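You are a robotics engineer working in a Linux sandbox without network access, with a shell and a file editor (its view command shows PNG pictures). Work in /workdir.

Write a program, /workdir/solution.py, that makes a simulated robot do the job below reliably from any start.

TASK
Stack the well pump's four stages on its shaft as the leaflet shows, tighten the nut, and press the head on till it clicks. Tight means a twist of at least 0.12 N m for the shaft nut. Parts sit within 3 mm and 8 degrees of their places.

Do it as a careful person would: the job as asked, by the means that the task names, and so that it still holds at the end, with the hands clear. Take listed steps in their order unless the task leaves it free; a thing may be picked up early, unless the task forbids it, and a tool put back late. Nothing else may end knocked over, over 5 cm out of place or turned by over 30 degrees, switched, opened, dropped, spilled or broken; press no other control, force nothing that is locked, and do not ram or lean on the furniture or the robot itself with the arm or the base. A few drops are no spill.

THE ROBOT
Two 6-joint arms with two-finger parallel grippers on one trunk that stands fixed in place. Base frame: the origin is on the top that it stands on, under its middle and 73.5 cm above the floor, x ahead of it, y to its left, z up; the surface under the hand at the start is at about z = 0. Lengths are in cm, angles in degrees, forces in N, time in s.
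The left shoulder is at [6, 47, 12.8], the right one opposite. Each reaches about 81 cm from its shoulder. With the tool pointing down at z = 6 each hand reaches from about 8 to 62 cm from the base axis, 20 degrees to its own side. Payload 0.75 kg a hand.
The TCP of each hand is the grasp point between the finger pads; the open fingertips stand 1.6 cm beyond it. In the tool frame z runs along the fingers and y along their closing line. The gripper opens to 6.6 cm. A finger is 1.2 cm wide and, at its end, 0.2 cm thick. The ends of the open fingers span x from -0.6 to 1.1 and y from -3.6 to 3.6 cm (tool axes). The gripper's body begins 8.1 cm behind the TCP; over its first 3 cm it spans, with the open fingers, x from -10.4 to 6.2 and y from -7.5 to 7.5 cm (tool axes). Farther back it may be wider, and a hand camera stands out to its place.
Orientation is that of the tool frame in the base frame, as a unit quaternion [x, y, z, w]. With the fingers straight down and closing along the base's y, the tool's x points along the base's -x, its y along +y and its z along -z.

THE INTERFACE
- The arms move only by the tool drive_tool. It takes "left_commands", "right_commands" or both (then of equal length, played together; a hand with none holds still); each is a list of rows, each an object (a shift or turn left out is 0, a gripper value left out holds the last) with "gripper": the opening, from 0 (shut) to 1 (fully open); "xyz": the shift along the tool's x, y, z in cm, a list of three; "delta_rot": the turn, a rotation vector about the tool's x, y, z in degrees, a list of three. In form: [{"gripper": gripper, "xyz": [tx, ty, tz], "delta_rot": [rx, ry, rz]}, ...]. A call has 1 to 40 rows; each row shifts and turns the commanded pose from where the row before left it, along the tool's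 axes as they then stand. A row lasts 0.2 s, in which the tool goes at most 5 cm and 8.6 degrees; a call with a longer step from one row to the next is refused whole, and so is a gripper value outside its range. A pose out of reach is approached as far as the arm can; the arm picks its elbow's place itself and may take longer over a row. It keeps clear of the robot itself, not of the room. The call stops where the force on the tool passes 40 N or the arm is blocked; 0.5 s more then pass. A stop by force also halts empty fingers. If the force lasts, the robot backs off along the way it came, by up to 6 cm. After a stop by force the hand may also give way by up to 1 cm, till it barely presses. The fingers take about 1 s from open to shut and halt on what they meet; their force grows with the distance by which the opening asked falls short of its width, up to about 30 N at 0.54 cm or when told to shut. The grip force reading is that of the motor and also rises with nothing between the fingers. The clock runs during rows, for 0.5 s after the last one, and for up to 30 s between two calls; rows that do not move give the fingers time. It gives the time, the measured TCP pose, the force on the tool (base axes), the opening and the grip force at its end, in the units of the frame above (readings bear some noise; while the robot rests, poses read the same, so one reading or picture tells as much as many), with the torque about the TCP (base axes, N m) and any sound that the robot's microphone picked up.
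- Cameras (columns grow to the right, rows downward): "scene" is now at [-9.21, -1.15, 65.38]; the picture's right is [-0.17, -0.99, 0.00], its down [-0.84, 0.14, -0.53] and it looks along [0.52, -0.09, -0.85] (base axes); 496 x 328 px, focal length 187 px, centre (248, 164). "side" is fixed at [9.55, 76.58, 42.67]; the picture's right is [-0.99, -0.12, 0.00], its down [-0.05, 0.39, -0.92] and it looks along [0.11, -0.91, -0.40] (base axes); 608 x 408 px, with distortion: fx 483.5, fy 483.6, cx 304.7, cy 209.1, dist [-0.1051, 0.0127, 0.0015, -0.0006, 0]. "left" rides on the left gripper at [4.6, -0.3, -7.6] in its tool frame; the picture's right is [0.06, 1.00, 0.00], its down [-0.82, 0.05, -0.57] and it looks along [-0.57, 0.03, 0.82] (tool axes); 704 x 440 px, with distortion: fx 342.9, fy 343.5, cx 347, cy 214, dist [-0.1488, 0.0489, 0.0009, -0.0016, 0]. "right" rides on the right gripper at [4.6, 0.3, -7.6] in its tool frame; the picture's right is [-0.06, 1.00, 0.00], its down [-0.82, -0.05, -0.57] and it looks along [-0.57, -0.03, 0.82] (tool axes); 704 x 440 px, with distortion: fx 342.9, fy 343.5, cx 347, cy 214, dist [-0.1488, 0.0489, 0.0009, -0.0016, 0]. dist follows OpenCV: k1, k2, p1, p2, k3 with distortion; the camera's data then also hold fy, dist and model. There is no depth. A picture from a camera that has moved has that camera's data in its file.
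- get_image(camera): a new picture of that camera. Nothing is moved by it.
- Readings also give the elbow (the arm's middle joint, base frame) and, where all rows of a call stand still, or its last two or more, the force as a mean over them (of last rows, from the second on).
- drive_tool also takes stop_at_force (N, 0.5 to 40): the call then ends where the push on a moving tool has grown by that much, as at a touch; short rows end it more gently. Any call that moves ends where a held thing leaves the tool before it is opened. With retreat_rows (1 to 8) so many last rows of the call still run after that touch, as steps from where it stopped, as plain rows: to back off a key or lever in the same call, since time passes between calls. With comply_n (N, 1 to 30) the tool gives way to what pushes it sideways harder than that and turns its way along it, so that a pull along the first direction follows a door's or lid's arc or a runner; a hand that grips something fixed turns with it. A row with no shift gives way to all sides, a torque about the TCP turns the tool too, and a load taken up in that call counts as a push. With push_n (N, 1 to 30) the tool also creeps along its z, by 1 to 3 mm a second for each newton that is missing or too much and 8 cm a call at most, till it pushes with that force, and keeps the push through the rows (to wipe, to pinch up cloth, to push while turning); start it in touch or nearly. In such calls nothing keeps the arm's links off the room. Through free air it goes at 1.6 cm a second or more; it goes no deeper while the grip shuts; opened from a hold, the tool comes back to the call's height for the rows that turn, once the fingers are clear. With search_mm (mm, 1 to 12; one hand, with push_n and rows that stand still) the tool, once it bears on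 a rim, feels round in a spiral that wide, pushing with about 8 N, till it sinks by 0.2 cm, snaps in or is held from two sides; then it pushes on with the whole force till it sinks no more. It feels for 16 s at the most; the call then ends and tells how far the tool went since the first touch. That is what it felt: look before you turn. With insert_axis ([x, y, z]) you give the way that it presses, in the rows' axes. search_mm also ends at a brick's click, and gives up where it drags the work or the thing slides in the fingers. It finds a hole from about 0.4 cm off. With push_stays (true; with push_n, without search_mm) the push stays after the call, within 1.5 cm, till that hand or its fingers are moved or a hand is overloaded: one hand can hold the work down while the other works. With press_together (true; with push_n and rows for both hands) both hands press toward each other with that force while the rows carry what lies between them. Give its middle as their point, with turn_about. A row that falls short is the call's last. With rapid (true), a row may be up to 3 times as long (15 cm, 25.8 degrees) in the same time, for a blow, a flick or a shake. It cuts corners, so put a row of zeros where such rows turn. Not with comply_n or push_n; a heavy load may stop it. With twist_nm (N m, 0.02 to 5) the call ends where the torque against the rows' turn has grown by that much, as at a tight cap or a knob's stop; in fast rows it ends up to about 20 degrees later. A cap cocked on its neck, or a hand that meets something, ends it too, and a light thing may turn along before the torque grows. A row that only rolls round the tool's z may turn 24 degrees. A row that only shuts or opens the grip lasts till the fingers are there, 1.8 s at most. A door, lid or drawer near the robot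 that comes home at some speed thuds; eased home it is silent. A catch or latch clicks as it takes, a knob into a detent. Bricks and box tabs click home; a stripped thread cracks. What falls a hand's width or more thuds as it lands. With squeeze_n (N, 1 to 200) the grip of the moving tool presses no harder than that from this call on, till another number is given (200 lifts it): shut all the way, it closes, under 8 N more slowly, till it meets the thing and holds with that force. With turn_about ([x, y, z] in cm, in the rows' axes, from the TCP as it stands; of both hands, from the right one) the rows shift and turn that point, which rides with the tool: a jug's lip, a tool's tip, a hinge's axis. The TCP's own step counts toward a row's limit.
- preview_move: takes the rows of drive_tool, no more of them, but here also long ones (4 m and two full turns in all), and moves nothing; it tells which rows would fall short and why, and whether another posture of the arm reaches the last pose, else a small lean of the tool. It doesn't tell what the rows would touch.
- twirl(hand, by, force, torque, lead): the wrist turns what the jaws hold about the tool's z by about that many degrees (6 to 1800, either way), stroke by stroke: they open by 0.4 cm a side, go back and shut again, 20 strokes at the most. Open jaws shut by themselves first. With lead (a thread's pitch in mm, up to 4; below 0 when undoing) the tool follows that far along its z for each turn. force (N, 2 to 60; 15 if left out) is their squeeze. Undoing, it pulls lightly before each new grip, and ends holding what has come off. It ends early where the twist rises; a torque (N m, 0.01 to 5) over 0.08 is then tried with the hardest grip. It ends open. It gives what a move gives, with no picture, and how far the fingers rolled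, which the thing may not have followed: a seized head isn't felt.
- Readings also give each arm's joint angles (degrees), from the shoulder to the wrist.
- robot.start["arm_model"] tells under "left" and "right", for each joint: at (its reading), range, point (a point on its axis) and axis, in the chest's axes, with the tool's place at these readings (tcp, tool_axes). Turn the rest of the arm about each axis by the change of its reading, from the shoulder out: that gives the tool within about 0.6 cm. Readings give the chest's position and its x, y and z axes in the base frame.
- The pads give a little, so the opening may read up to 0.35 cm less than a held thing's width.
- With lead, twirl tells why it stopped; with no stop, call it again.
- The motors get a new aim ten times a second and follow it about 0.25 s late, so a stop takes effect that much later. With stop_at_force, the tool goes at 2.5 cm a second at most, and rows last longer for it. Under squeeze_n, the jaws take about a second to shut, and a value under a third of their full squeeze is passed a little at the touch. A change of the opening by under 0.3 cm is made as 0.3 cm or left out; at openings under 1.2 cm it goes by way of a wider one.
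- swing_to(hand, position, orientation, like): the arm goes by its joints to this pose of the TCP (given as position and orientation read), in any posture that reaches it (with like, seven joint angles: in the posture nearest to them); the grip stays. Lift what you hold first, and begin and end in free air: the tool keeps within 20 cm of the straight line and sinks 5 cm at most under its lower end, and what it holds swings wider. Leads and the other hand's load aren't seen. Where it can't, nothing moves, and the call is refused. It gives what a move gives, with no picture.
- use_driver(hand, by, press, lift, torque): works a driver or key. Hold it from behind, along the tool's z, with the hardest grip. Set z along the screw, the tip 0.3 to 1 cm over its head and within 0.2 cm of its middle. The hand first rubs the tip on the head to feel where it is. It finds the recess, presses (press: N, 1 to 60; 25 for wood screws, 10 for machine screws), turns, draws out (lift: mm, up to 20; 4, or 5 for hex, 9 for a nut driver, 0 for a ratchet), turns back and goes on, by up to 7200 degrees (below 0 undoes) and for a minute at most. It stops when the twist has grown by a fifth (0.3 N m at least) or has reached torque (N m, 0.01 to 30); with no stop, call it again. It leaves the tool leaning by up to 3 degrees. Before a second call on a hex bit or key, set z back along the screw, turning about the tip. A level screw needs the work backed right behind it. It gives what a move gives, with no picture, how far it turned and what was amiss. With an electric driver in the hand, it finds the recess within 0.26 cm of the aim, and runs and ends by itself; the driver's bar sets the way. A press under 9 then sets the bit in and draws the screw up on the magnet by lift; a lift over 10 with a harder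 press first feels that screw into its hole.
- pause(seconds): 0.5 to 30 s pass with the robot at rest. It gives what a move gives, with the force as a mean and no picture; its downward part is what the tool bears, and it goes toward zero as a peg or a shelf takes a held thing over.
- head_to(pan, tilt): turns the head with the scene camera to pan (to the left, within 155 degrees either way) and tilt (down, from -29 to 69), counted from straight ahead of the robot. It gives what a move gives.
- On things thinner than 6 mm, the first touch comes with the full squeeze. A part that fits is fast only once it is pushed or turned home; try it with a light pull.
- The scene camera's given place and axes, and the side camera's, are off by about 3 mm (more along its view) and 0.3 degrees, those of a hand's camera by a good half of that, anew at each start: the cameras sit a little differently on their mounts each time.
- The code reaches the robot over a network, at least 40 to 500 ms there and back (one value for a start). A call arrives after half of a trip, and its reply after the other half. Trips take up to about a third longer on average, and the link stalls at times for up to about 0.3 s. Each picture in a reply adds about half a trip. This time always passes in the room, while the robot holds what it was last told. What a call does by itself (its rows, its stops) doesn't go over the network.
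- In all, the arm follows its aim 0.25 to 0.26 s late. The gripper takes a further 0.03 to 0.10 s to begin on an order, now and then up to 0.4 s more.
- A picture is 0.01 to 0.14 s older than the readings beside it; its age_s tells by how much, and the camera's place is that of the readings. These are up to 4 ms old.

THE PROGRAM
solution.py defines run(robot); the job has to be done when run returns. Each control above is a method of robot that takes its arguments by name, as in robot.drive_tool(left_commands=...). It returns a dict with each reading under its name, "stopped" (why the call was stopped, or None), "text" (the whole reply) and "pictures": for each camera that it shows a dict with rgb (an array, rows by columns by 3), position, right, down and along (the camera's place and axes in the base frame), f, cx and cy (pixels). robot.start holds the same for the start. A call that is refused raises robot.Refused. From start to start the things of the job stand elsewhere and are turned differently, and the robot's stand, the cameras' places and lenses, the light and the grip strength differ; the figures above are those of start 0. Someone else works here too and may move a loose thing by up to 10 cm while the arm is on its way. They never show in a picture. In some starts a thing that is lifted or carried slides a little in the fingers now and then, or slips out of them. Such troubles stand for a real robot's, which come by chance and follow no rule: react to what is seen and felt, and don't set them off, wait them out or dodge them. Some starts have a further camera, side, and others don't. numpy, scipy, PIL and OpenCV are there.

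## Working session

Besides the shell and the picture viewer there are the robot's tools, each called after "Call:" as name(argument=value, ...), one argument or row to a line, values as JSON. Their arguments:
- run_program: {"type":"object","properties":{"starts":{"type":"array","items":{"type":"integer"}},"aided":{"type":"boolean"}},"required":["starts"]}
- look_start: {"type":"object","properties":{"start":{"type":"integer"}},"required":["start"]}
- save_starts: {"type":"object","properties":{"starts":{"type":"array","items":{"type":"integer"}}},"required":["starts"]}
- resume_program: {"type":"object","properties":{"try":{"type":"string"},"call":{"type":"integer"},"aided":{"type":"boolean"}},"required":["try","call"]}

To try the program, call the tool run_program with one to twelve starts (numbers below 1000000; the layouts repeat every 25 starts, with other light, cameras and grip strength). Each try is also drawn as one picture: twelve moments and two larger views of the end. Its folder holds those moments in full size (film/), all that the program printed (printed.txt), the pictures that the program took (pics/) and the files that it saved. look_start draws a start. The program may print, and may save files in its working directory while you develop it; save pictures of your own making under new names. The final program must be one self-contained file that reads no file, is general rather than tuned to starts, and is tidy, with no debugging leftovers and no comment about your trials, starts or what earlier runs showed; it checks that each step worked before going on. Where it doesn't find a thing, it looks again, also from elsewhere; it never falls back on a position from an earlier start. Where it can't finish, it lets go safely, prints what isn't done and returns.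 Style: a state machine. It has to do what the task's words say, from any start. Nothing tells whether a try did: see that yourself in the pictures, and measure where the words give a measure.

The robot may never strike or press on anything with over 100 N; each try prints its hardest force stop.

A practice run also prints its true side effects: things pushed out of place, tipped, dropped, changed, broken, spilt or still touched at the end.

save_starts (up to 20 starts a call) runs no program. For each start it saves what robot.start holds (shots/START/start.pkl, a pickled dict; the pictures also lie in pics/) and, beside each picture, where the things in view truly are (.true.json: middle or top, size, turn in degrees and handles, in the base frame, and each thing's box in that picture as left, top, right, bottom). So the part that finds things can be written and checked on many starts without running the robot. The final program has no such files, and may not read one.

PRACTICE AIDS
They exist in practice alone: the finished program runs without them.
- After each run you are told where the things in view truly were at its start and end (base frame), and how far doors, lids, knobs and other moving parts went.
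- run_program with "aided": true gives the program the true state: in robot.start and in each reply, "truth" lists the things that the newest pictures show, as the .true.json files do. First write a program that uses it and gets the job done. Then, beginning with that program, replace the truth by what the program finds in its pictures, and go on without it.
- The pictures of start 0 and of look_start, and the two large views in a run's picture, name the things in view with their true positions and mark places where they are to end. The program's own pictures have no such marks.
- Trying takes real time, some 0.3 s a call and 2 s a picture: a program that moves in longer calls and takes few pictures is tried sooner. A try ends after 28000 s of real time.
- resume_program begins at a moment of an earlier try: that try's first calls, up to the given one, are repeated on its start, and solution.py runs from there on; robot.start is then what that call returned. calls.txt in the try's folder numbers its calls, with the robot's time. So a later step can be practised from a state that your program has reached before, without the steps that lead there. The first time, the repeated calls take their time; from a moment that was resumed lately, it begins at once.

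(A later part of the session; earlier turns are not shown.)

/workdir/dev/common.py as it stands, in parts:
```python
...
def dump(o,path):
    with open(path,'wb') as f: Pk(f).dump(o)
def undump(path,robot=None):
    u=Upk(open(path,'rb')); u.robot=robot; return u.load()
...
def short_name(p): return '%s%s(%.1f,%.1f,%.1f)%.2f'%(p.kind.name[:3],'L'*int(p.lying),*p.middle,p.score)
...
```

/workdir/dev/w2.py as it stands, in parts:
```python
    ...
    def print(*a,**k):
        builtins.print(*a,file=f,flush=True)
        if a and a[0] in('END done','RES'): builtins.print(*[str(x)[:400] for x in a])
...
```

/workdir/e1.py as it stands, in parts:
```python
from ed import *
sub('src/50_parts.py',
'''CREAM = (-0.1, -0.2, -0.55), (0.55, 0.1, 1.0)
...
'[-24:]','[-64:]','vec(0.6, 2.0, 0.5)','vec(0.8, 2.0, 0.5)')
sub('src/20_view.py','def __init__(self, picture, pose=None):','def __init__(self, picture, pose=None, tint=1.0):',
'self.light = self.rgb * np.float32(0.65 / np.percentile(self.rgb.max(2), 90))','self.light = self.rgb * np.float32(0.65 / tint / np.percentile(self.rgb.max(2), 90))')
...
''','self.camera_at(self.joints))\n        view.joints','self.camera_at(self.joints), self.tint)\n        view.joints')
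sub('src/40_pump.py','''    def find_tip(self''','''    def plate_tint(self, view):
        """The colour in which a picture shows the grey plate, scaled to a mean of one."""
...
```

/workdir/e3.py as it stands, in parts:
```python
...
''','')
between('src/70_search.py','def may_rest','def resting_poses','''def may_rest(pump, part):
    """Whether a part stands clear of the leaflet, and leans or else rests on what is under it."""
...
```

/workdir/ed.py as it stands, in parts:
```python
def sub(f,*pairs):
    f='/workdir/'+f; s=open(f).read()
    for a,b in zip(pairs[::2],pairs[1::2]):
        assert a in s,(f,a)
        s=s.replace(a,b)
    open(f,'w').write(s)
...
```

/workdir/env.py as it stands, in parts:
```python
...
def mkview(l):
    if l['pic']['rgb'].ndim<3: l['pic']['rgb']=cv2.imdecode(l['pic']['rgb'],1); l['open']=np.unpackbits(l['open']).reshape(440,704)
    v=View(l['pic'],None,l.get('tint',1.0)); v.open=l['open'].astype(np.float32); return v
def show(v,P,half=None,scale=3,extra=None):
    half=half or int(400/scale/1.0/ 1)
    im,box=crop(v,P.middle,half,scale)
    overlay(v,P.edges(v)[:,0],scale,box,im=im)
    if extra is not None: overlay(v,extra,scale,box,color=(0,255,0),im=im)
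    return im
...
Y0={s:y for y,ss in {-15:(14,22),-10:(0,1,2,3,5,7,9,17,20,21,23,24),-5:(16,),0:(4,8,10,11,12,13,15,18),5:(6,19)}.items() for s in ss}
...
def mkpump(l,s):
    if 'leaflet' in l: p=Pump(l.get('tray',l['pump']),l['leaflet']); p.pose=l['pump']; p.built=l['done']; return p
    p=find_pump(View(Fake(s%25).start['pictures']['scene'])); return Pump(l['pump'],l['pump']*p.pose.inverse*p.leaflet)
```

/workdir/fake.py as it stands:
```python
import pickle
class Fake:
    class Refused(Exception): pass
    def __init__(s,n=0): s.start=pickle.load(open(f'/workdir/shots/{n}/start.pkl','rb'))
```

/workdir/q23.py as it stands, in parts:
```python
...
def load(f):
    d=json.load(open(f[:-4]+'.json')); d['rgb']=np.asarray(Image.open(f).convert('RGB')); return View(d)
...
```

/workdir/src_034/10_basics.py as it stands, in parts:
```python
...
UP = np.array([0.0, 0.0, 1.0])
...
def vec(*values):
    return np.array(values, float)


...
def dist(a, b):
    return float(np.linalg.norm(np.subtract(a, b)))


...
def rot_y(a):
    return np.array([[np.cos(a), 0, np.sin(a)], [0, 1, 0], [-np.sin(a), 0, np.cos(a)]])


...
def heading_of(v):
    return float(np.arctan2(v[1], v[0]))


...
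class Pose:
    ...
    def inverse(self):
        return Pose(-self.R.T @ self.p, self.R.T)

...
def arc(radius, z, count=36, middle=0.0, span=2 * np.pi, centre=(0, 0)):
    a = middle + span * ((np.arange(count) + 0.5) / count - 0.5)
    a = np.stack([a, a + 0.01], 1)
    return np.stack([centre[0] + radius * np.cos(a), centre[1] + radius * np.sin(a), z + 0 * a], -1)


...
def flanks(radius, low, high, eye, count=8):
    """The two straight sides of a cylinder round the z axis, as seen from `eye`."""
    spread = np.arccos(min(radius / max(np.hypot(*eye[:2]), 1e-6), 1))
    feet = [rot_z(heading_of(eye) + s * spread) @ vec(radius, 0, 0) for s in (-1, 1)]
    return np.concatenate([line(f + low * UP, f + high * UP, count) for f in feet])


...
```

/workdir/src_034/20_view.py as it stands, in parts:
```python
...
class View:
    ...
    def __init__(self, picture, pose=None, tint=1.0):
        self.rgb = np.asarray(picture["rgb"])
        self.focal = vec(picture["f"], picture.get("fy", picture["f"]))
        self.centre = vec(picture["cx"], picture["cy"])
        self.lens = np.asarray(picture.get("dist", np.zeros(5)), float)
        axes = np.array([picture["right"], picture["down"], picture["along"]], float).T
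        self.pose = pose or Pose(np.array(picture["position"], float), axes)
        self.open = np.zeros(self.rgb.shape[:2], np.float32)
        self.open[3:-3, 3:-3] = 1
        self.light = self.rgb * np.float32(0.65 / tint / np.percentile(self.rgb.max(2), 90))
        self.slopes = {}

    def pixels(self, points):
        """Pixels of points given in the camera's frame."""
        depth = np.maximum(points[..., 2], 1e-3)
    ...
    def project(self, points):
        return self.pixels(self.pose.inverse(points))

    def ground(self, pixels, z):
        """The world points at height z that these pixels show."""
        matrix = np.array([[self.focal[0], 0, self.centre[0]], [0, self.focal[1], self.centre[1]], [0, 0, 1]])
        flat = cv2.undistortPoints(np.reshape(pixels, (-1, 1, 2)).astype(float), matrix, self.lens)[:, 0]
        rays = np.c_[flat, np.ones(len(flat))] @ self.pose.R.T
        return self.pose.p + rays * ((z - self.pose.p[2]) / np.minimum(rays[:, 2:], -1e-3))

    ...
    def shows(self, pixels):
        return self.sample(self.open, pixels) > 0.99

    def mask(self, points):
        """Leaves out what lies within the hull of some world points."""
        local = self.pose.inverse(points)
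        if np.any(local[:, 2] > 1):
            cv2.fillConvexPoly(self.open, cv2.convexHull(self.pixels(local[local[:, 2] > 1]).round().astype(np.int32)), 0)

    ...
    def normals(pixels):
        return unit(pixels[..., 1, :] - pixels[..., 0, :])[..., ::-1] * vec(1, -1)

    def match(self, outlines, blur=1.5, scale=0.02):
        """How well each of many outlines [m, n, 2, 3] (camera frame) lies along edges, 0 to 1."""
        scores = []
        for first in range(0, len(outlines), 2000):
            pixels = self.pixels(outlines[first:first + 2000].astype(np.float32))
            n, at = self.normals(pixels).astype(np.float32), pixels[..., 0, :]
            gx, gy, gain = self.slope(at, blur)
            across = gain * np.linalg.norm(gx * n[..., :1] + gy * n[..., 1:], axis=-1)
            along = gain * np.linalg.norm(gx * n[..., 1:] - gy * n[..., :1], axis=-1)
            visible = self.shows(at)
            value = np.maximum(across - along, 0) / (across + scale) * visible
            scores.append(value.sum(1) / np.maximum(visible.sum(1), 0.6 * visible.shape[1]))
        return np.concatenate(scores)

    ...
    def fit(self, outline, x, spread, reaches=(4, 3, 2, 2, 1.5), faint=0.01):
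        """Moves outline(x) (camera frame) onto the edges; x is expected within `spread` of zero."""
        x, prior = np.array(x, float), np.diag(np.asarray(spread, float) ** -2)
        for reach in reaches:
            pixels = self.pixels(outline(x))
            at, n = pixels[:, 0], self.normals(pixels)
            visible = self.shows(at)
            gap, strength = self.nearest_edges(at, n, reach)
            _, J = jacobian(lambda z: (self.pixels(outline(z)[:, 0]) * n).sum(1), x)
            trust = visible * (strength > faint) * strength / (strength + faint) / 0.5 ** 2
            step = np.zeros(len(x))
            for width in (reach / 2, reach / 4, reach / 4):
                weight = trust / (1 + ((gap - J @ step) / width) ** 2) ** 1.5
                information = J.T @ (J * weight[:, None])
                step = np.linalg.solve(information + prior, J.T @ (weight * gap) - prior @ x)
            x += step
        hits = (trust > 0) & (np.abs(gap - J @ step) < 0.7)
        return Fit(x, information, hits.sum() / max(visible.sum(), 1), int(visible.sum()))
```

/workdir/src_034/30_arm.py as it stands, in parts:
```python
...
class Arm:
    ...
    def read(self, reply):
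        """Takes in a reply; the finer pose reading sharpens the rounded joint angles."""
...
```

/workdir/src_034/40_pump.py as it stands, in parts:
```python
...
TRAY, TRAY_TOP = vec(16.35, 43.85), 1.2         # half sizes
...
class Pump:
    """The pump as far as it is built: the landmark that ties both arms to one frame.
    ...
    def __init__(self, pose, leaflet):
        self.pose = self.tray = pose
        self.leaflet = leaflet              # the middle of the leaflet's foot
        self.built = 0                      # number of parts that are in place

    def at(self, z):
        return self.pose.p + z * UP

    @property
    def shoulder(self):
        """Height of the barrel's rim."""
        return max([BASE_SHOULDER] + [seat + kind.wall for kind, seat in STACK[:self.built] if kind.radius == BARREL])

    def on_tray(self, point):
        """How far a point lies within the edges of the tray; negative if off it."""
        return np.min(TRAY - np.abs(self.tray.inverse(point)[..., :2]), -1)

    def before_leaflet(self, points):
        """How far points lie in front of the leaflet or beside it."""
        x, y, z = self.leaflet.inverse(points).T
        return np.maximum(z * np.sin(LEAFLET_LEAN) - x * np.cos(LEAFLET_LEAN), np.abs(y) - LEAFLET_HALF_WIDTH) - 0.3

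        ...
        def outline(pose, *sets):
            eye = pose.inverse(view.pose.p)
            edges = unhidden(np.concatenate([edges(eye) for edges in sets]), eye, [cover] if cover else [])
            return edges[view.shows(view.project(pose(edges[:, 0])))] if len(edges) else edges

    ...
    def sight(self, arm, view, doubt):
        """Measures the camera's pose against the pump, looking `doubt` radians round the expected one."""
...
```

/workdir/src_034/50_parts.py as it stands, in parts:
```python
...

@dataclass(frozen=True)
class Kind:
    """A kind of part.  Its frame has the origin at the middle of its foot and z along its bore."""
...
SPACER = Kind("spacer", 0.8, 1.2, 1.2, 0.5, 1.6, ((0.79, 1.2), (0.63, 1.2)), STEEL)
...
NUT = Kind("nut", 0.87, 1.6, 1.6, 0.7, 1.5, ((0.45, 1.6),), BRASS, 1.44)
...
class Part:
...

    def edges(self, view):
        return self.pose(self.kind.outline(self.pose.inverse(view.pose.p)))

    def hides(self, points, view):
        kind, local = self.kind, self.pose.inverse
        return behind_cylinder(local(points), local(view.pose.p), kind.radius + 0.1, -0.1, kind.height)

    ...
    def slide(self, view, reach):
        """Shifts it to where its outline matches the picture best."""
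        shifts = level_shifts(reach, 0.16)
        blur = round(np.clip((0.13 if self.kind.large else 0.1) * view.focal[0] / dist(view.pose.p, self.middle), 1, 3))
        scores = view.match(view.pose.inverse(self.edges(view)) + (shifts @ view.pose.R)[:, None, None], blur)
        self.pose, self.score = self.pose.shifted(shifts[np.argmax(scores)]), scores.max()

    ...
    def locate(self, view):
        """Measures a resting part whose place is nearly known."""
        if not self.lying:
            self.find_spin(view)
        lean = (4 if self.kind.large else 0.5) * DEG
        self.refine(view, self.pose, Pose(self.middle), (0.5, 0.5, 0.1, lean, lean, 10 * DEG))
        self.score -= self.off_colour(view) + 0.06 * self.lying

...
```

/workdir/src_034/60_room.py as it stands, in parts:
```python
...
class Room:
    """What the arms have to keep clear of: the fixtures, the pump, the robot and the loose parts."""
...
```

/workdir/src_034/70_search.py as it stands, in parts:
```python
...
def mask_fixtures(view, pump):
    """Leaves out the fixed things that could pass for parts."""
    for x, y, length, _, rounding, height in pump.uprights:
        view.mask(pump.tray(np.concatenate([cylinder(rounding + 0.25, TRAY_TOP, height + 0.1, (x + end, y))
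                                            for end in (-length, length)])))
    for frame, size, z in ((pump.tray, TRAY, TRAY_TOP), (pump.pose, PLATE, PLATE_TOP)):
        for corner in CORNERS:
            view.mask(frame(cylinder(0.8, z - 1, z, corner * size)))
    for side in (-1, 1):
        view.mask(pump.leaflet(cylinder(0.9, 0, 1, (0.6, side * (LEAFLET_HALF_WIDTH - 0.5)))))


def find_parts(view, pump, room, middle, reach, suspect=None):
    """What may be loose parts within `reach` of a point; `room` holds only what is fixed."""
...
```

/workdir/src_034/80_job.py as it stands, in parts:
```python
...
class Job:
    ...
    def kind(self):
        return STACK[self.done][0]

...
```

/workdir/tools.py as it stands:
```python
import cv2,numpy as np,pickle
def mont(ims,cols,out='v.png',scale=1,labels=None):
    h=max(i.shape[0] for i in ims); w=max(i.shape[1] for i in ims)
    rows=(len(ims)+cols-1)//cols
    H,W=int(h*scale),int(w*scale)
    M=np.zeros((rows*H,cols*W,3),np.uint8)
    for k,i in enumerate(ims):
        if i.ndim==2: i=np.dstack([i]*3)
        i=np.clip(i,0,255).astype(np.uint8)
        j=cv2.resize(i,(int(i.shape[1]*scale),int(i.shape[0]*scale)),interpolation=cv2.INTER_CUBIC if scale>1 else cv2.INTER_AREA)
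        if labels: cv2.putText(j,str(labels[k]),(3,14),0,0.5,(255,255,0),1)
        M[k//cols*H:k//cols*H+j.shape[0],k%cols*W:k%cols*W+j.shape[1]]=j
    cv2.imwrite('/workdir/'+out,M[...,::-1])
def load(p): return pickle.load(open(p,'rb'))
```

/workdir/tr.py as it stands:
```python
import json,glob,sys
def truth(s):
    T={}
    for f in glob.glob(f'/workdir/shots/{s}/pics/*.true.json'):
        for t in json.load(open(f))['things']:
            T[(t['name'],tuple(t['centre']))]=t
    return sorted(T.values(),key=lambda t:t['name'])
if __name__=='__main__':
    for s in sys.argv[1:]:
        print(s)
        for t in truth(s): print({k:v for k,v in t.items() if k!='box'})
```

```bash
cd /workdir; export OMP_NUM_THREADS=1; cat > q43.py <<'E'
exec(open('/workdir/env.py').read())
import re
COL={r[5:17]:ref for r,ref,_ in pickle.load(open('col.pkl','rb')) if ref}
G={}
for lay in range(25):
    T=[t for t in truth(lay) if t['name']=='steel spacer' and t['centre'][0]>52]
    if T: G[lay]=T; print('RES',lay,[(t['centre'],t['yaw'],t['tilt']) for t in T])
POS=[];NEG=[]
for f in sorted(glob.glob('runs/0[23][0249]_start*/log.pkl')):
    r=f[5:].split('/')[0]; s=int(re.search(r'start(\d+)',r).group(1))
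    if s%25 not in G or r[:3] not in('024','029','030','032','034'): continue
    L=undump(f)
    for t in G[s%25]:
        c=np.array(t['centre'])-vec(35.2,Y0[s%25],0)
        for i,l in enumerate(L):
            if l['state'] not in('survey','inspect'): continue
            if r in COL: p=COL[r][l['side']][1]; l['tint']=p/p.mean()
            tray=l.get('tray',l['pump']); p=tray(c)
            l2=dict(l,pic=dict(l['pic'])); v=mkview(l2)
            if v.shows(v.project(p+arc(1.2,0,8)[:,0])).all() and dist(v.pose.p,p)<40 and v.pose.inverse(p)[2]>5: POS.append((r,s,l,p,t['tilt']>45))
            if l['state']=='inspect' and dist(l['part'].middle,p)<2 and L[min(i+1,len(L)-1)]['state']=='line_up': break
    if r in('034_start401','034_start409'): NEG+=[(r,s,l) for l in L if l['done']==10 and l['state'] in('survey','inspect')]
dump((POS,NEG),'groove.pkl'); print('RES',len(POS),len(NEG),collections.Counter((r,ly) for r,s,l,p,ly in POS))
E
time python3 q43.py | grep RES
```

```text
RES 1 [([52.6, -1.3, 0.6], 108.0, 0), ([52.8, 17.1, 0.6], 108.0, 0)]
RES 2 [([53.5, -3.3, 0.8], -93.0, 90)]
RES 3 [([53.7, 13.5, 0.8], -93.0, 90)]
RES 9 [([53.6, -5.6, 0.8], -93.0, 90)]
RES 14 [([53.4, 2.9, 0.8], 90.0, 90)]
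RES 16 [([56.0, 18.9, 0.6], -58.0, 180)]
RES 23 [([53.5, -15.3, 0.8], 90.0, 90)]
RES 238 193 Counter({('024_start102', True): 36, ('034_start401', False): 33, ('024_start101', False): 21, ('034_start409', True): 20, ('032_start301', False): 16, ('024_start103', True): 12, ('024_start109', True): 10, ('029_start202', True): 10, ('030_start303', True): 10, ('034_start402', True): 10, ('024_start123', True): 8, ('030_start316', True): 8, ('032_start314', True): 8, ('024_start114', True): 7, ('024_start116', True): 7, ('030_start323', True): 7, ('030_start314', True): 6, ('034_start414', True): 6, ('032_start302', True): 3})
real	0m26.899s
user	0m25.315s
sys	0m1.114s
```

```bash
cd /workdir; export OMP_NUM_THREADS=1; cat > q44.py <<'E'
exec(open('/workdir/env.py').read())
import multiprocessing as mp
Pump.follow=_follow
POS,NEG=undump('groove.pkl')
def pos(i):
    r,s,l,p,ly=POS[i]; ly=ly and s%25!=16; v=mkview(l); pump=mkpump(l,s); d=dist(v.pose.p,p)
    if s%25==16: p=p
    F=[q for q in find_parts(v,pump,Room(pump,arms,[]),p+vec(.33,.21,0),5) if dist(q.middle,p)<3]
    good=[q for q in F if q.kind is SPACER and q.lying==ly and dist(q.middle,p)<(0.7 if d<20 else 1.0)]
    return r,l['n'],l['state'],ly,d,good[0].score if good else 0,[short_name(q) for q in F if q not in good],p.round(1),dist(good[0].middle,p) if good else 0
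def neg(i):
    r,s,l=NEG[i]; v=mkview(l); pump=mkpump(l,s); m=v.ground(vec(352,130),2.5)[0]; close=dist(m,v.pose.p)<22
    T=[pump.tray(np.array(t['centre'])-vec(35.2,Y0[s%25],0)) for t in truth(s%25)]
    T=[t for t,u in zip(T,truth(s%25)) if u['name']!='stage impeller']
    F=find_parts(v,pump,Room(pump,arms,[]),m,8 if close else 24)
    return [(close,q.kind.name[:3]+'L'*int(q.lying),q.score,pump.tray.inverse(q.middle).round(1),r,l['n']) for q in F if min(dist(q.middle,t) for t in T)>2]
with mp.Pool(2) as P:
    R=P.map(pos,range(len(POS)),4); N=sum(P.map(neg,range(len(NEG)),4),[]) if 'neg' in sys.argv else []
for ly in (False,True):
    for close in (True,False):
        x=[o for o in R if o[3]==ly and (o[4]<20)==close]; sc=np.array([o[5] for o in x])
        print('RES lying',ly,'close',close,len(x),'missed',(sc==0).sum(),'pcts',np.percentile(sc[sc>0],[5,25,50,75]).round(2),'false near',sum(len(o[6]) for o in x),'err %.2f'%np.median([o[8] for o in x if o[5]]))
        if close:
            for o in x:
                if o[5]<0.4 or o[6]: print('RES    ',o[:3],'%.0f %.2f'%o[4:6],*o[6:8])
for close in (True,False):
    for edge in (True,False):
        x=[o for o in N if o[0]==close and (abs(o[3][1])>74)==edge]
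        print('RES neg close',close,'edge',edge,len(x),collections.Counter(o[1] for o in x),np.sort([o[2] for o in x])[::-1][:8].round(2))
        if not edge: print('RES    ',[(o[1],round(float(o[2]),2),o[3].tolist()) for o in sorted(x,key=lambda o:-o[2])[:8]])
E
time python3 q44.py neg | grep RES
```

```text
RES lying False close True 11 missed 1 pcts [0.41 0.46 0.54 0.59] false near 1 err 0.19
RES     ('024_start101', 281, 'inspect') 15 0.37 [] [52.8 17.5  0.6]
RES     ('034_start401', 199, 'inspect') 17 0.00 ['spa(51.7,-0.1,1.9)0.37'] [53.2 -0.3  0.6]
RES lying False close False 74 missed 14 pcts [0.39 0.46 0.49 0.53] false near 10 err 0.08
RES lying True close True 31 missed 4 pcts [0.4  0.44 0.47 0.52] false near 1 err 0.14
RES     ('024_start103', 353, 'inspect') 15 0.00 [] [54.3 13.3  0.8]
RES     ('030_start314', 353, 'inspect') 15 0.40 [] [53.5  3.2  0.8]
RES     ('034_start402', 361, 'inspect') 15 0.40 [] [53.4 -3.1  0.8]
RES     ('034_start409', 40, 'survey') 19 0.00 [] [53.7 -5.3  0.8]
RES     ('034_start409', 198, 'inspect') 18 0.37 [] [53.7 -5.3  0.8]
RES     ('034_start409', 348, 'inspect') 14 0.00 [] [53.7 -5.3  0.8]
RES     ('034_start409', 363, 'survey') 20 0.00 ['spaL(52.4,-6.0,0.8)0.39'] [53.7 -5.3  0.8]
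RES lying True close False 122 missed 25 pcts [0.35 0.39 0.43 0.46] false near 10 err 0.13
RES neg close True edge True 111 Counter({'spaL': 111}) [0.7  0.69 0.66 0.64 0.63 0.63 0.63 0.63]
RES neg close True edge False 0 Counter() []
RES     []
RES neg close False edge True 21 Counter({'spaL': 20, 'busL': 1}) [0.71 0.61 0.6  0.6  0.6  0.58 0.57 0.56]
RES neg close False edge False 34 Counter({'hea': 21, 'spaL': 10, 'busL': 2, 'nutL': 1}) [0.72 0.69 0.67 0.67 0.66 0.66 0.65 0.64]
RES     [('hea', 0.72, [7.6, -22.4, 3.1]), ('hea', 0.69, [7.2, -22.4, 3.0]), ('hea', 0.67, [7.3, -22.3, 3.0]), ('hea', 0.67, [7.4, -22.5, 3.1]), ('hea', 0.66, [7.5, -22.3, 3.0]), ('hea', 0.66, [-3.0, -25.8, 3.2]), ('hea', 0.65, [7.4, -22.4, 3.1]), ('hea', 0.64, [7.6, -22.5, 3.1])]
real	3m4.774s
user	5m53.786s
sys	0m9.048s
```

```bash
cd /workdir; export OMP_NUM_THREADS=1; cat > q45.py <<'E'
exec(open('/workdir/env.py').read())
POS,NEG=undump('groove.pkl'); ims=[]
for r,s,l,p,ly in POS:
    ly=ly and s%25!=16; v=mkview(l); d=dist(v.pose.p,p)
    if d>20.5: continue
    R=rot_y(np.pi/2) if ly else np.eye(3)
    P=Part(SPACER,Pose(p-0.6*R[:,2],R)); P.slide(v,0.7); P.locate(v)
    half=int(1.5*343/d); im=cv2.resize(show(v,P,half,5),(220,220),interpolation=cv2.INTER_AREA)
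    cv2.putText(im,'%s %d %.2f'%(r[-3:],l['n'],P.score),(3,14),0,0.45,(255,255,0),1); ims.append(im)
ims+=[0*ims[0]]*(-len(ims)%8)
cv2.imwrite('v.png',np.vstack([np.hstack(ims[i:i+8]) for i in range(0,len(ims),8)])[...,::-1])
E
python3 q45.py | grep RES
```

```text
(no output)
```

View /workdir/v.png

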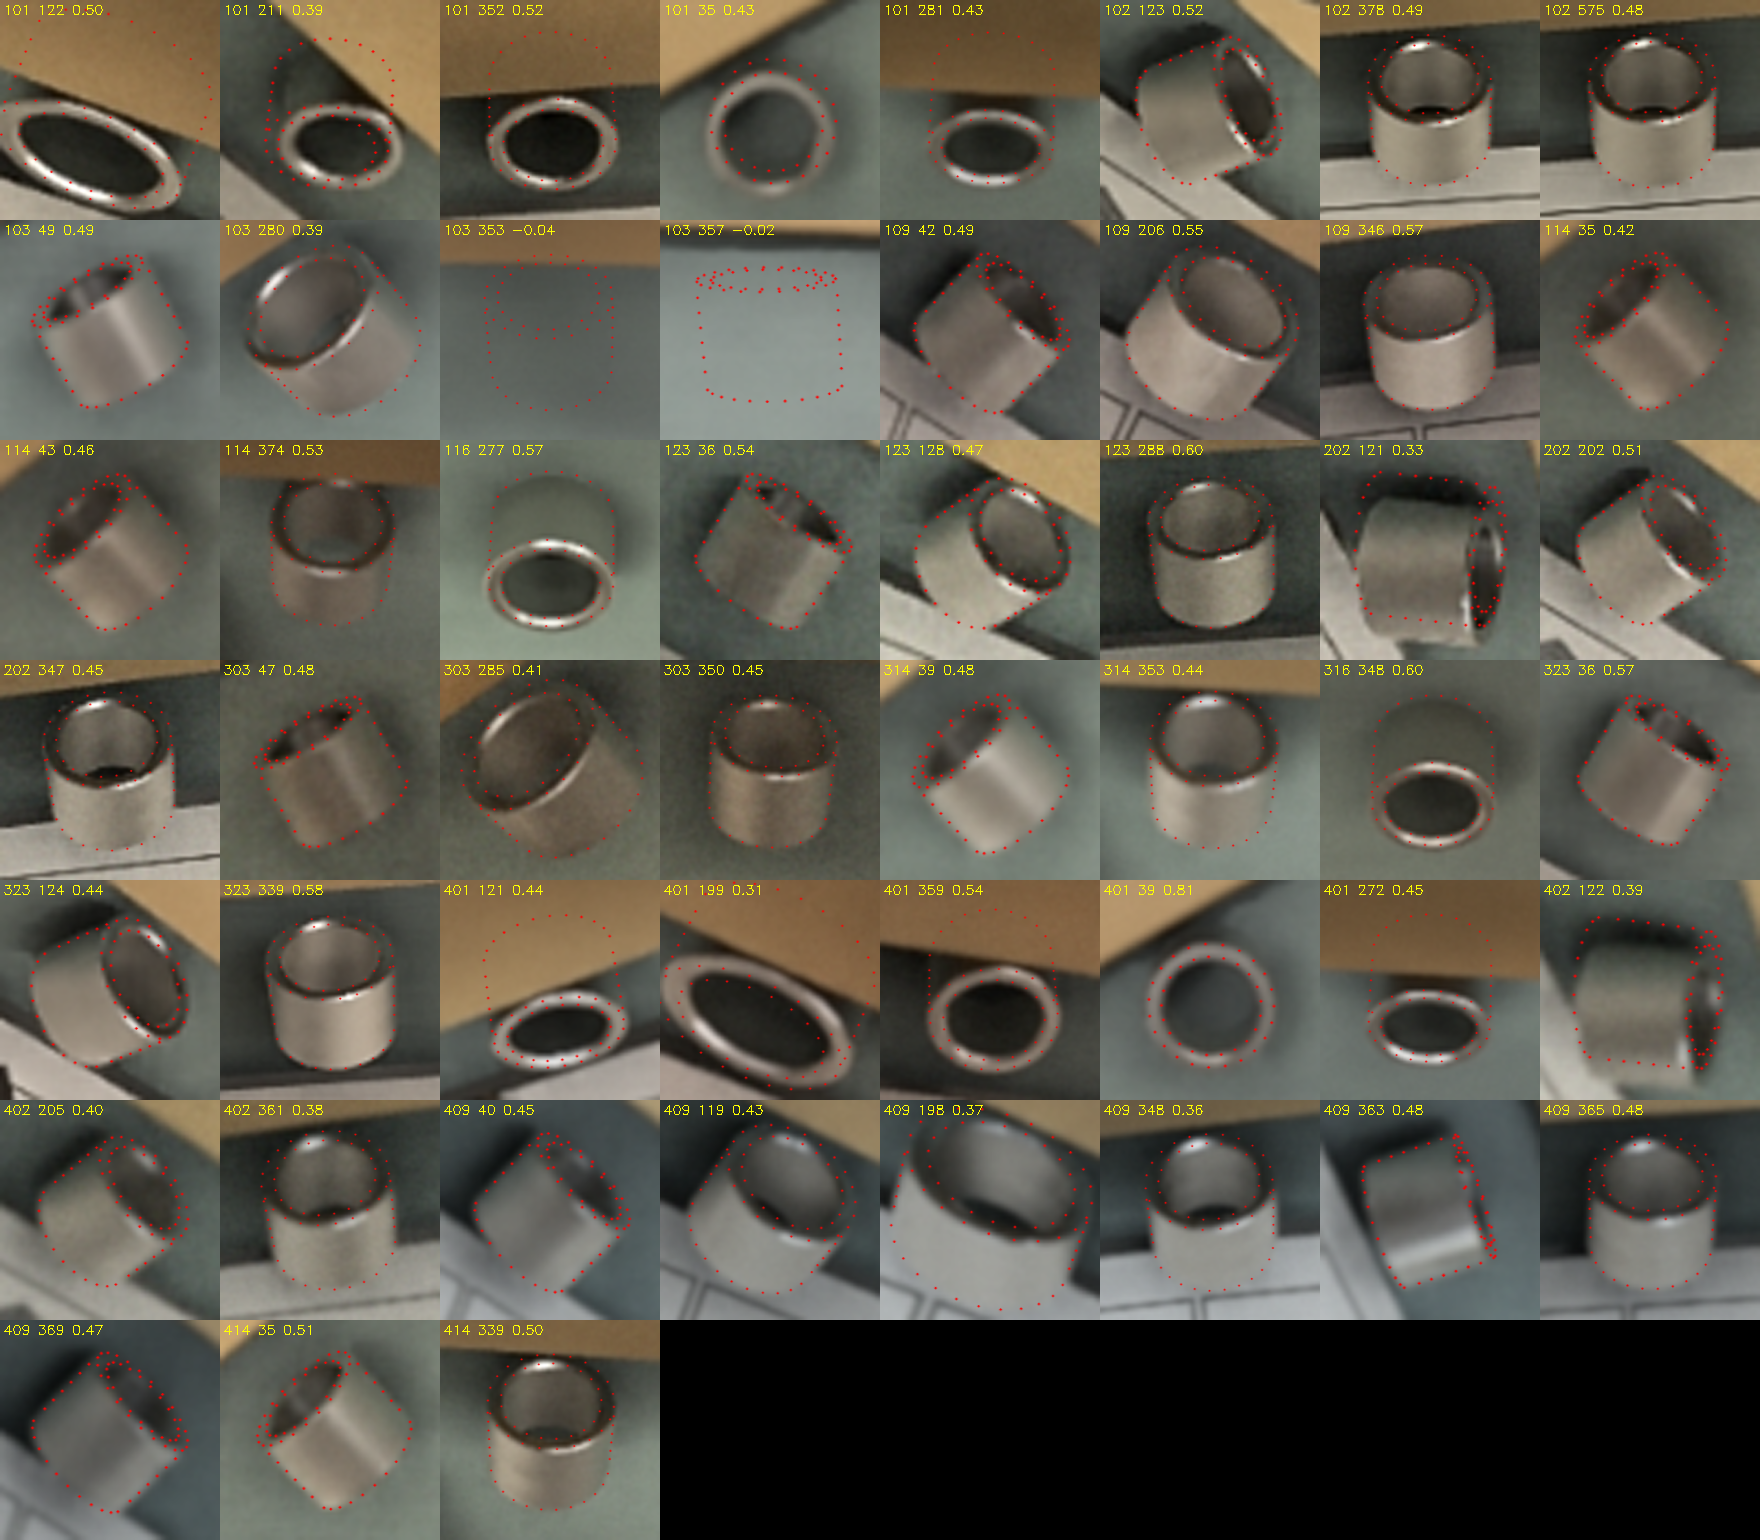

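```bash
cd /workdir; export OMP_NUM_THREADS=1; grep -n "outline(" src/5*.py src/7*.py src/8*.py; python3 - <<'E'
from ed import *
sub('src/20_view.py','''        self.slopes = {}

''','''        self.slopes = {}
        self.screen = None          # if set, it tells which world points something hides from an eye

''','''    def mask(self, points):
''','''    def sees(self, points, pixels):
        """Which points, given in the camera's frame and as pixels, are in sight."""
        return self.shows(pixels) & (~self.screen(self.pose(points), self.pose.p) if self.screen else True)

    def mask(self, points):
''','''            pixels = self.pixels(outlines[first:first + 2000].astype(np.float32))
''','''            points = outlines[first:first + 2000].astype(np.float32)
            pixels = self.pixels(points)
''','''            visible = self.shows(at)
            value''','''            visible = self.sees(points[..., 0, :], at)
            value''','''            pixels = self.pixels(outline(x))
            at, n = pixels[:, 0], self.normals(pixels)
            visible = self.shows(at)
''','''            points = outline(x)
            pixels = self.pixels(points)
            at, n = pixels[:, 0], self.normals(pixels)
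            visible = self.sees(points[:, 0], at)
''')
sub('src/40_pump.py','''    def before_leaflet(self, points):''','''    def behind_tray(self, points, eye):
        """Which points the tray hides from `eye`."""
        below = TRAY_TOP - points[..., 2:]
        return (below[..., 0] > 0.3) & (self.on_tray(points + (eye - points) * below / (eye[2] - points[..., 2:])) > 0)

    def before_leaflet(self, points):''')
sub('src/70_search.py','''    """Leaves out the fixed things that could pass for parts."""
''','''    """Leaves out the fixed things that could pass for parts, and what the tray hides."""
    view.screen = pump.behind_tray
''')
sub('src/50_parts.py','''    @property
    def upended(self):''','''    def lying_outline(self, eye):
        """Its edges where it lies on its side, with the wall lit and the end in shade."""
        if eye[2] < self.height / 2:
            return self.lying_outline(self.upended(eye)) * vec(1, -1, -1) + self.height * UP
        off_axis, (bore, _) = np.hypot(*eye[:2]), self.rings[-1]
        if self is NUT or off_axis < self.radius + 0.3 * eye[2]:
            return self.outline(eye)
        span = 2 * np.arccos(self.radius / off_axis)
        edges = [arc(self.radius, z, NA, heading_of(eye), span) for z in (0, self.height)]
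        edges.append(flanks(self.radius, 0.1, self.height - 0.1, eye, NF))
        edges.append(arc(bore, self.height, int(NB * min(1, 2.5 * eye[2] / off_axis)) + 1))
        return np.concatenate(edges)

    @property
    def upended(self):''','''    def edges(self, view):
        return self.pose(self.kind.outline(self.pose.inverse(view.pose.p)))
''','''    def outline(self, view):
        eye = self.pose.inverse(view.pose.p)
        return self.kind.lying_outline(eye) if self.lying else self.kind.outline(eye)

    def edges(self, view):
        return self.pose(self.outline(view))
''','self.kind.outline(self.pose.inverse(view.pose.p))','self.outline(view)','@dataclass(frozen=True)\nclass Kind','NA,NF,NB=12,10,18\n@dataclass(frozen=True)\nclass Kind')
E
time python3 q44.py neg | grep RES
```

```text
src/50_parts.py:30:    def outline(self, eye):
src/50_parts.py:33:            return self.outline(self.upended(eye)) * vec(1, -1, -1) + self.height * UP
src/50_parts.py:116:        return self.pose(self.kind.outline(self.pose.inverse(view.pose.p)))
src/50_parts.py:144:        edges = self.kind.outline(self.pose.inverse(view.pose.p))
src/50_parts.py:150:        edges, local = self.kind.outline(self.pose.inverse(view.pose.p)), frame.inverse * expected
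RES lying False close True 11 missed 0 pcts [0.45 0.55 0.6  0.65] false near 0 err 0.20
RES     ('034_start401', 199, 'inspect') 17 0.38 [] [53.2 -0.3  0.6]
RES lying False close False 74 missed 11 pcts [0.42 0.47 0.52 0.56] false near 8 err 0.08
RES lying True close True 31 missed 7 pcts [0.46 0.52 0.55 0.61] false near 6 err 0.19
RES     ('024_start103', 280, 'inspect') 16 0.00 [] [54.3 13.3  0.8]
RES     ('024_start103', 353, 'inspect') 15 0.00 [] [54.3 13.3  0.8]
RES     ('024_start109', 346, 'inspect') 15 0.63 ['spaL(52.3,-7.0,1.9)0.34'] [53.9 -5.7  0.8]
RES     ('024_start114', 374, 'inspect') 14 0.00 ['spa(52.0,3.6,0.7)0.38'] [53.1  3.5  0.8]
RES     ('030_start314', 353, 'inspect') 15 0.00 ['spa(52.8,3.2,0.4)0.48'] [53.5  3.2  0.8]
RES     ('030_start323', 124, 'inspect') 19 0.54 ['spaL(52.0,-16.4,2.1)0.36'] [ 53.5 -14.8   0.8]
RES     ('034_start409', 40, 'survey') 19 0.00 [] [53.7 -5.3  0.8]
RES     ('034_start409', 198, 'inspect') 18 0.40 [] [53.7 -5.3  0.8]
RES     ('034_start409', 348, 'inspect') 14 0.00 ['spaL(52.6,-5.0,0.8)0.41'] [53.7 -5.3  0.8]
RES     ('034_start414', 339, 'inspect') 15 0.00 ['spa(52.4,3.0,0.7)0.35'] [53.4  3.   0.8]
RES lying True close False 122 missed 19 pcts [0.39 0.47 0.51 0.54] false near 9 err 0.12
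RES neg close True edge True 82 Counter({'spaL': 82}) [0.6  0.57 0.5  0.49 0.49 0.49 0.48 0.48]
RES neg close True edge False 1 Counter({'spaL': 1}) [0.35]
RES     [('spaL', 0.35, [16.8, 3.1, 1.8])]
RES neg close False edge True 20 Counter({'spaL': 18, 'spa': 2}) [0.56 0.46 0.44 0.44 0.43 0.42 0.41 0.4 ]
RES neg close False edge False 30 Counter({'hea': 21, 'spaL': 5, 'busL': 3, 'nutL': 1}) [0.72 0.69 0.67 0.67 0.66 0.66 0.65 0.64]
RES     [('hea', 0.72, [7.6, -22.4, 3.1]), ('hea', 0.69, [7.2, -22.4, 3.0]), ('hea', 0.67, [7.3, -22.3, 3.0]), ('hea', 0.67, [7.4, -22.5, 3.1]), ('hea', 0.66, [7.5, -22.3, 3.0]), ('hea', 0.66, [-3.0, -25.8, 3.2]), ('hea', 0.65, [7.4, -22.4, 3.1]), ('hea', 0.64, [7.6, -22.5, 3.1])]
real	2m58.109s
user	5m43.136s
sys	0m8.183s
```

```bash
cd /workdir; ls; wc -l src/*; cat build.sh; cat q44.py
```

```text
an3.py
an3_1.pkl
an3_4.pkl
an3_6.pkl
an4.py
ba0.pkl
ba0.py
ba1.pkl
ba1.py
ba2.py
ba3.py
build.sh
chk.py
col.pkl
col2.pkl
cov.py
cov2.py
d1.txt
d2.txt
dbg.py
det0.py
det1.py
det2.py
det3.py
dev
dry.py
ds.pkl
ds.py
e1.py
e2.py
e3.py
e4.py
e5.py
e6.py
ed.py
env.py
ev.pkl
ev.py
ev2.py
ev3.pkl
ev3.py
fake.py
fing.py
fing2.py
fr.py
fr2.py
g1.py
g2.py
g3.py
g4.py
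groove.pkl
kin.py
lf.py
m_scene.png
m_side.png
ortho.py
pics
q1.py
q10.py
q11.py
q12.py
q13.py
q14.py
q15.py
q16.py
q17.py
q18.py
q19.py
q2.py
q20.py
q21.py
q22.py
q23.py
q24.py
q25.py
q26.py
q27.py
q28.py
q29.py
q3.py
q30.py
q31.py
q32.py
q33.py
q34.py
q35.py
q36.py
q37.py
q38.py
q39.py
q4.py
q40.py
q41.py
q42.py
q43.py
q44.py
q45.py
q5.pkl
q5.py
q6.py
q7.py
q8.py
q9.py
res.sh
runs
shots
solution.py
src
src_023
src_024
src_028
src_029
src_030
src_034
start0
sv.py
t1.py
t2.py
t_cal.py
t_plan.py
tools.py
tr.py
v.png
v2.png
vis0.py
washer.pkl
  174 src/10_basics.py
  124 src/20_view.py
  311 src/30_arm.py
  225 src/40_pump.py
  209 src/50_parts.py
  197 src/60_room.py
  156 src/70_search.py
  570 src/80_job.py
 1966 total
#!/bin/bash
cd /workdir; cat src/*.py "$@" > solution.py; python3 -c "import ast;ast.parse(open('solution.py').read())"; wc -l solution.py
exec(open('/workdir/env.py').read())
import multiprocessing as mp
Pump.follow=_follow
POS,NEG=undump('groove.pkl')
def pos(i):
    r,s,l,p,ly=POS[i]; ly=ly and s%25!=16; v=mkview(l); pump=mkpump(l,s); d=dist(v.pose.p,p)
    if s%25==16: p=p
    F=[q for q in find_parts(v,pump,Room(pump,arms,[]),p+vec(.33,.21,0),5) if dist(q.middle,p)<3]
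    good=[q for q in F if q.kind is SPACER and q.lying==ly and dist(q.middle,p)<(0.7 if d<20 else 1.0)]
    return r,l['n'],l['state'],ly,d,good[0].score if good else 0,[short_name(q) for q in F if q not in good],p.round(1),dist(good[0].middle,p) if good else 0
def neg(i):
    r,s,l=NEG[i]; v=mkview(l); pump=mkpump(l,s); m=v.ground(vec(352,130),2.5)[0]; close=dist(m,v.pose.p)<22
    T=[pump.tray(np.array(t['centre'])-vec(35.2,Y0[s%25],0)) for t in truth(s%25)]
    T=[t for t,u in zip(T,truth(s%25)) if u['name']!='stage impeller']
    F=find_parts(v,pump,Room(pump,arms,[]),m,8 if close else 24)
    return [(close,q.kind.name[:3]+'L'*int(q.lying),q.score,pump.tray.inverse(q.middle).round(1),r,l['n']) for q in F if min(dist(q.middle,t) for t in T)>2]
with mp.Pool(2) as P:
    R=P.map(pos,range(len(POS)),4); N=sum(P.map(neg,range(len(NEG)),4),[]) if 'neg' in sys.argv else []
for ly in (False,True):
    for close in (True,False):
        x=[o for o in R if o[3]==ly and (o[4]<20)==close]; sc=np.array([o[5] for o in x])
        print('RES lying',ly,'close',close,len(x),'missed',(sc==0).sum(),'pcts',np.percentile(sc[sc>0],[5,25,50,75]).round(2),'false near',sum(len(o[6]) for o in x),'err %.2f'%np.median([o[8] for o in x if o[5]]))
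        if close:
            for o in x:
                if o[5]<0.4 or o[6]: print('RES    ',o[:3],'%.0f %.2f'%o[4:6],*o[6:8])
for close in (True,False):
    for edge in (True,False):
        x=[o for o in N if o[0]==close and (abs(o[3][1])>74)==edge]
        print('RES neg close',close,'edge',edge,len(x),collections.Counter(o[1] for o in x),np.sort([o[2] for o in x])[::-1][:8].round(2))
        if not edge: print('RES    ',[(o[1],round(float(o[2]),2),o[3].tolist()) for o in sorted(x,key=lambda o:-o[2])[:8]])
```

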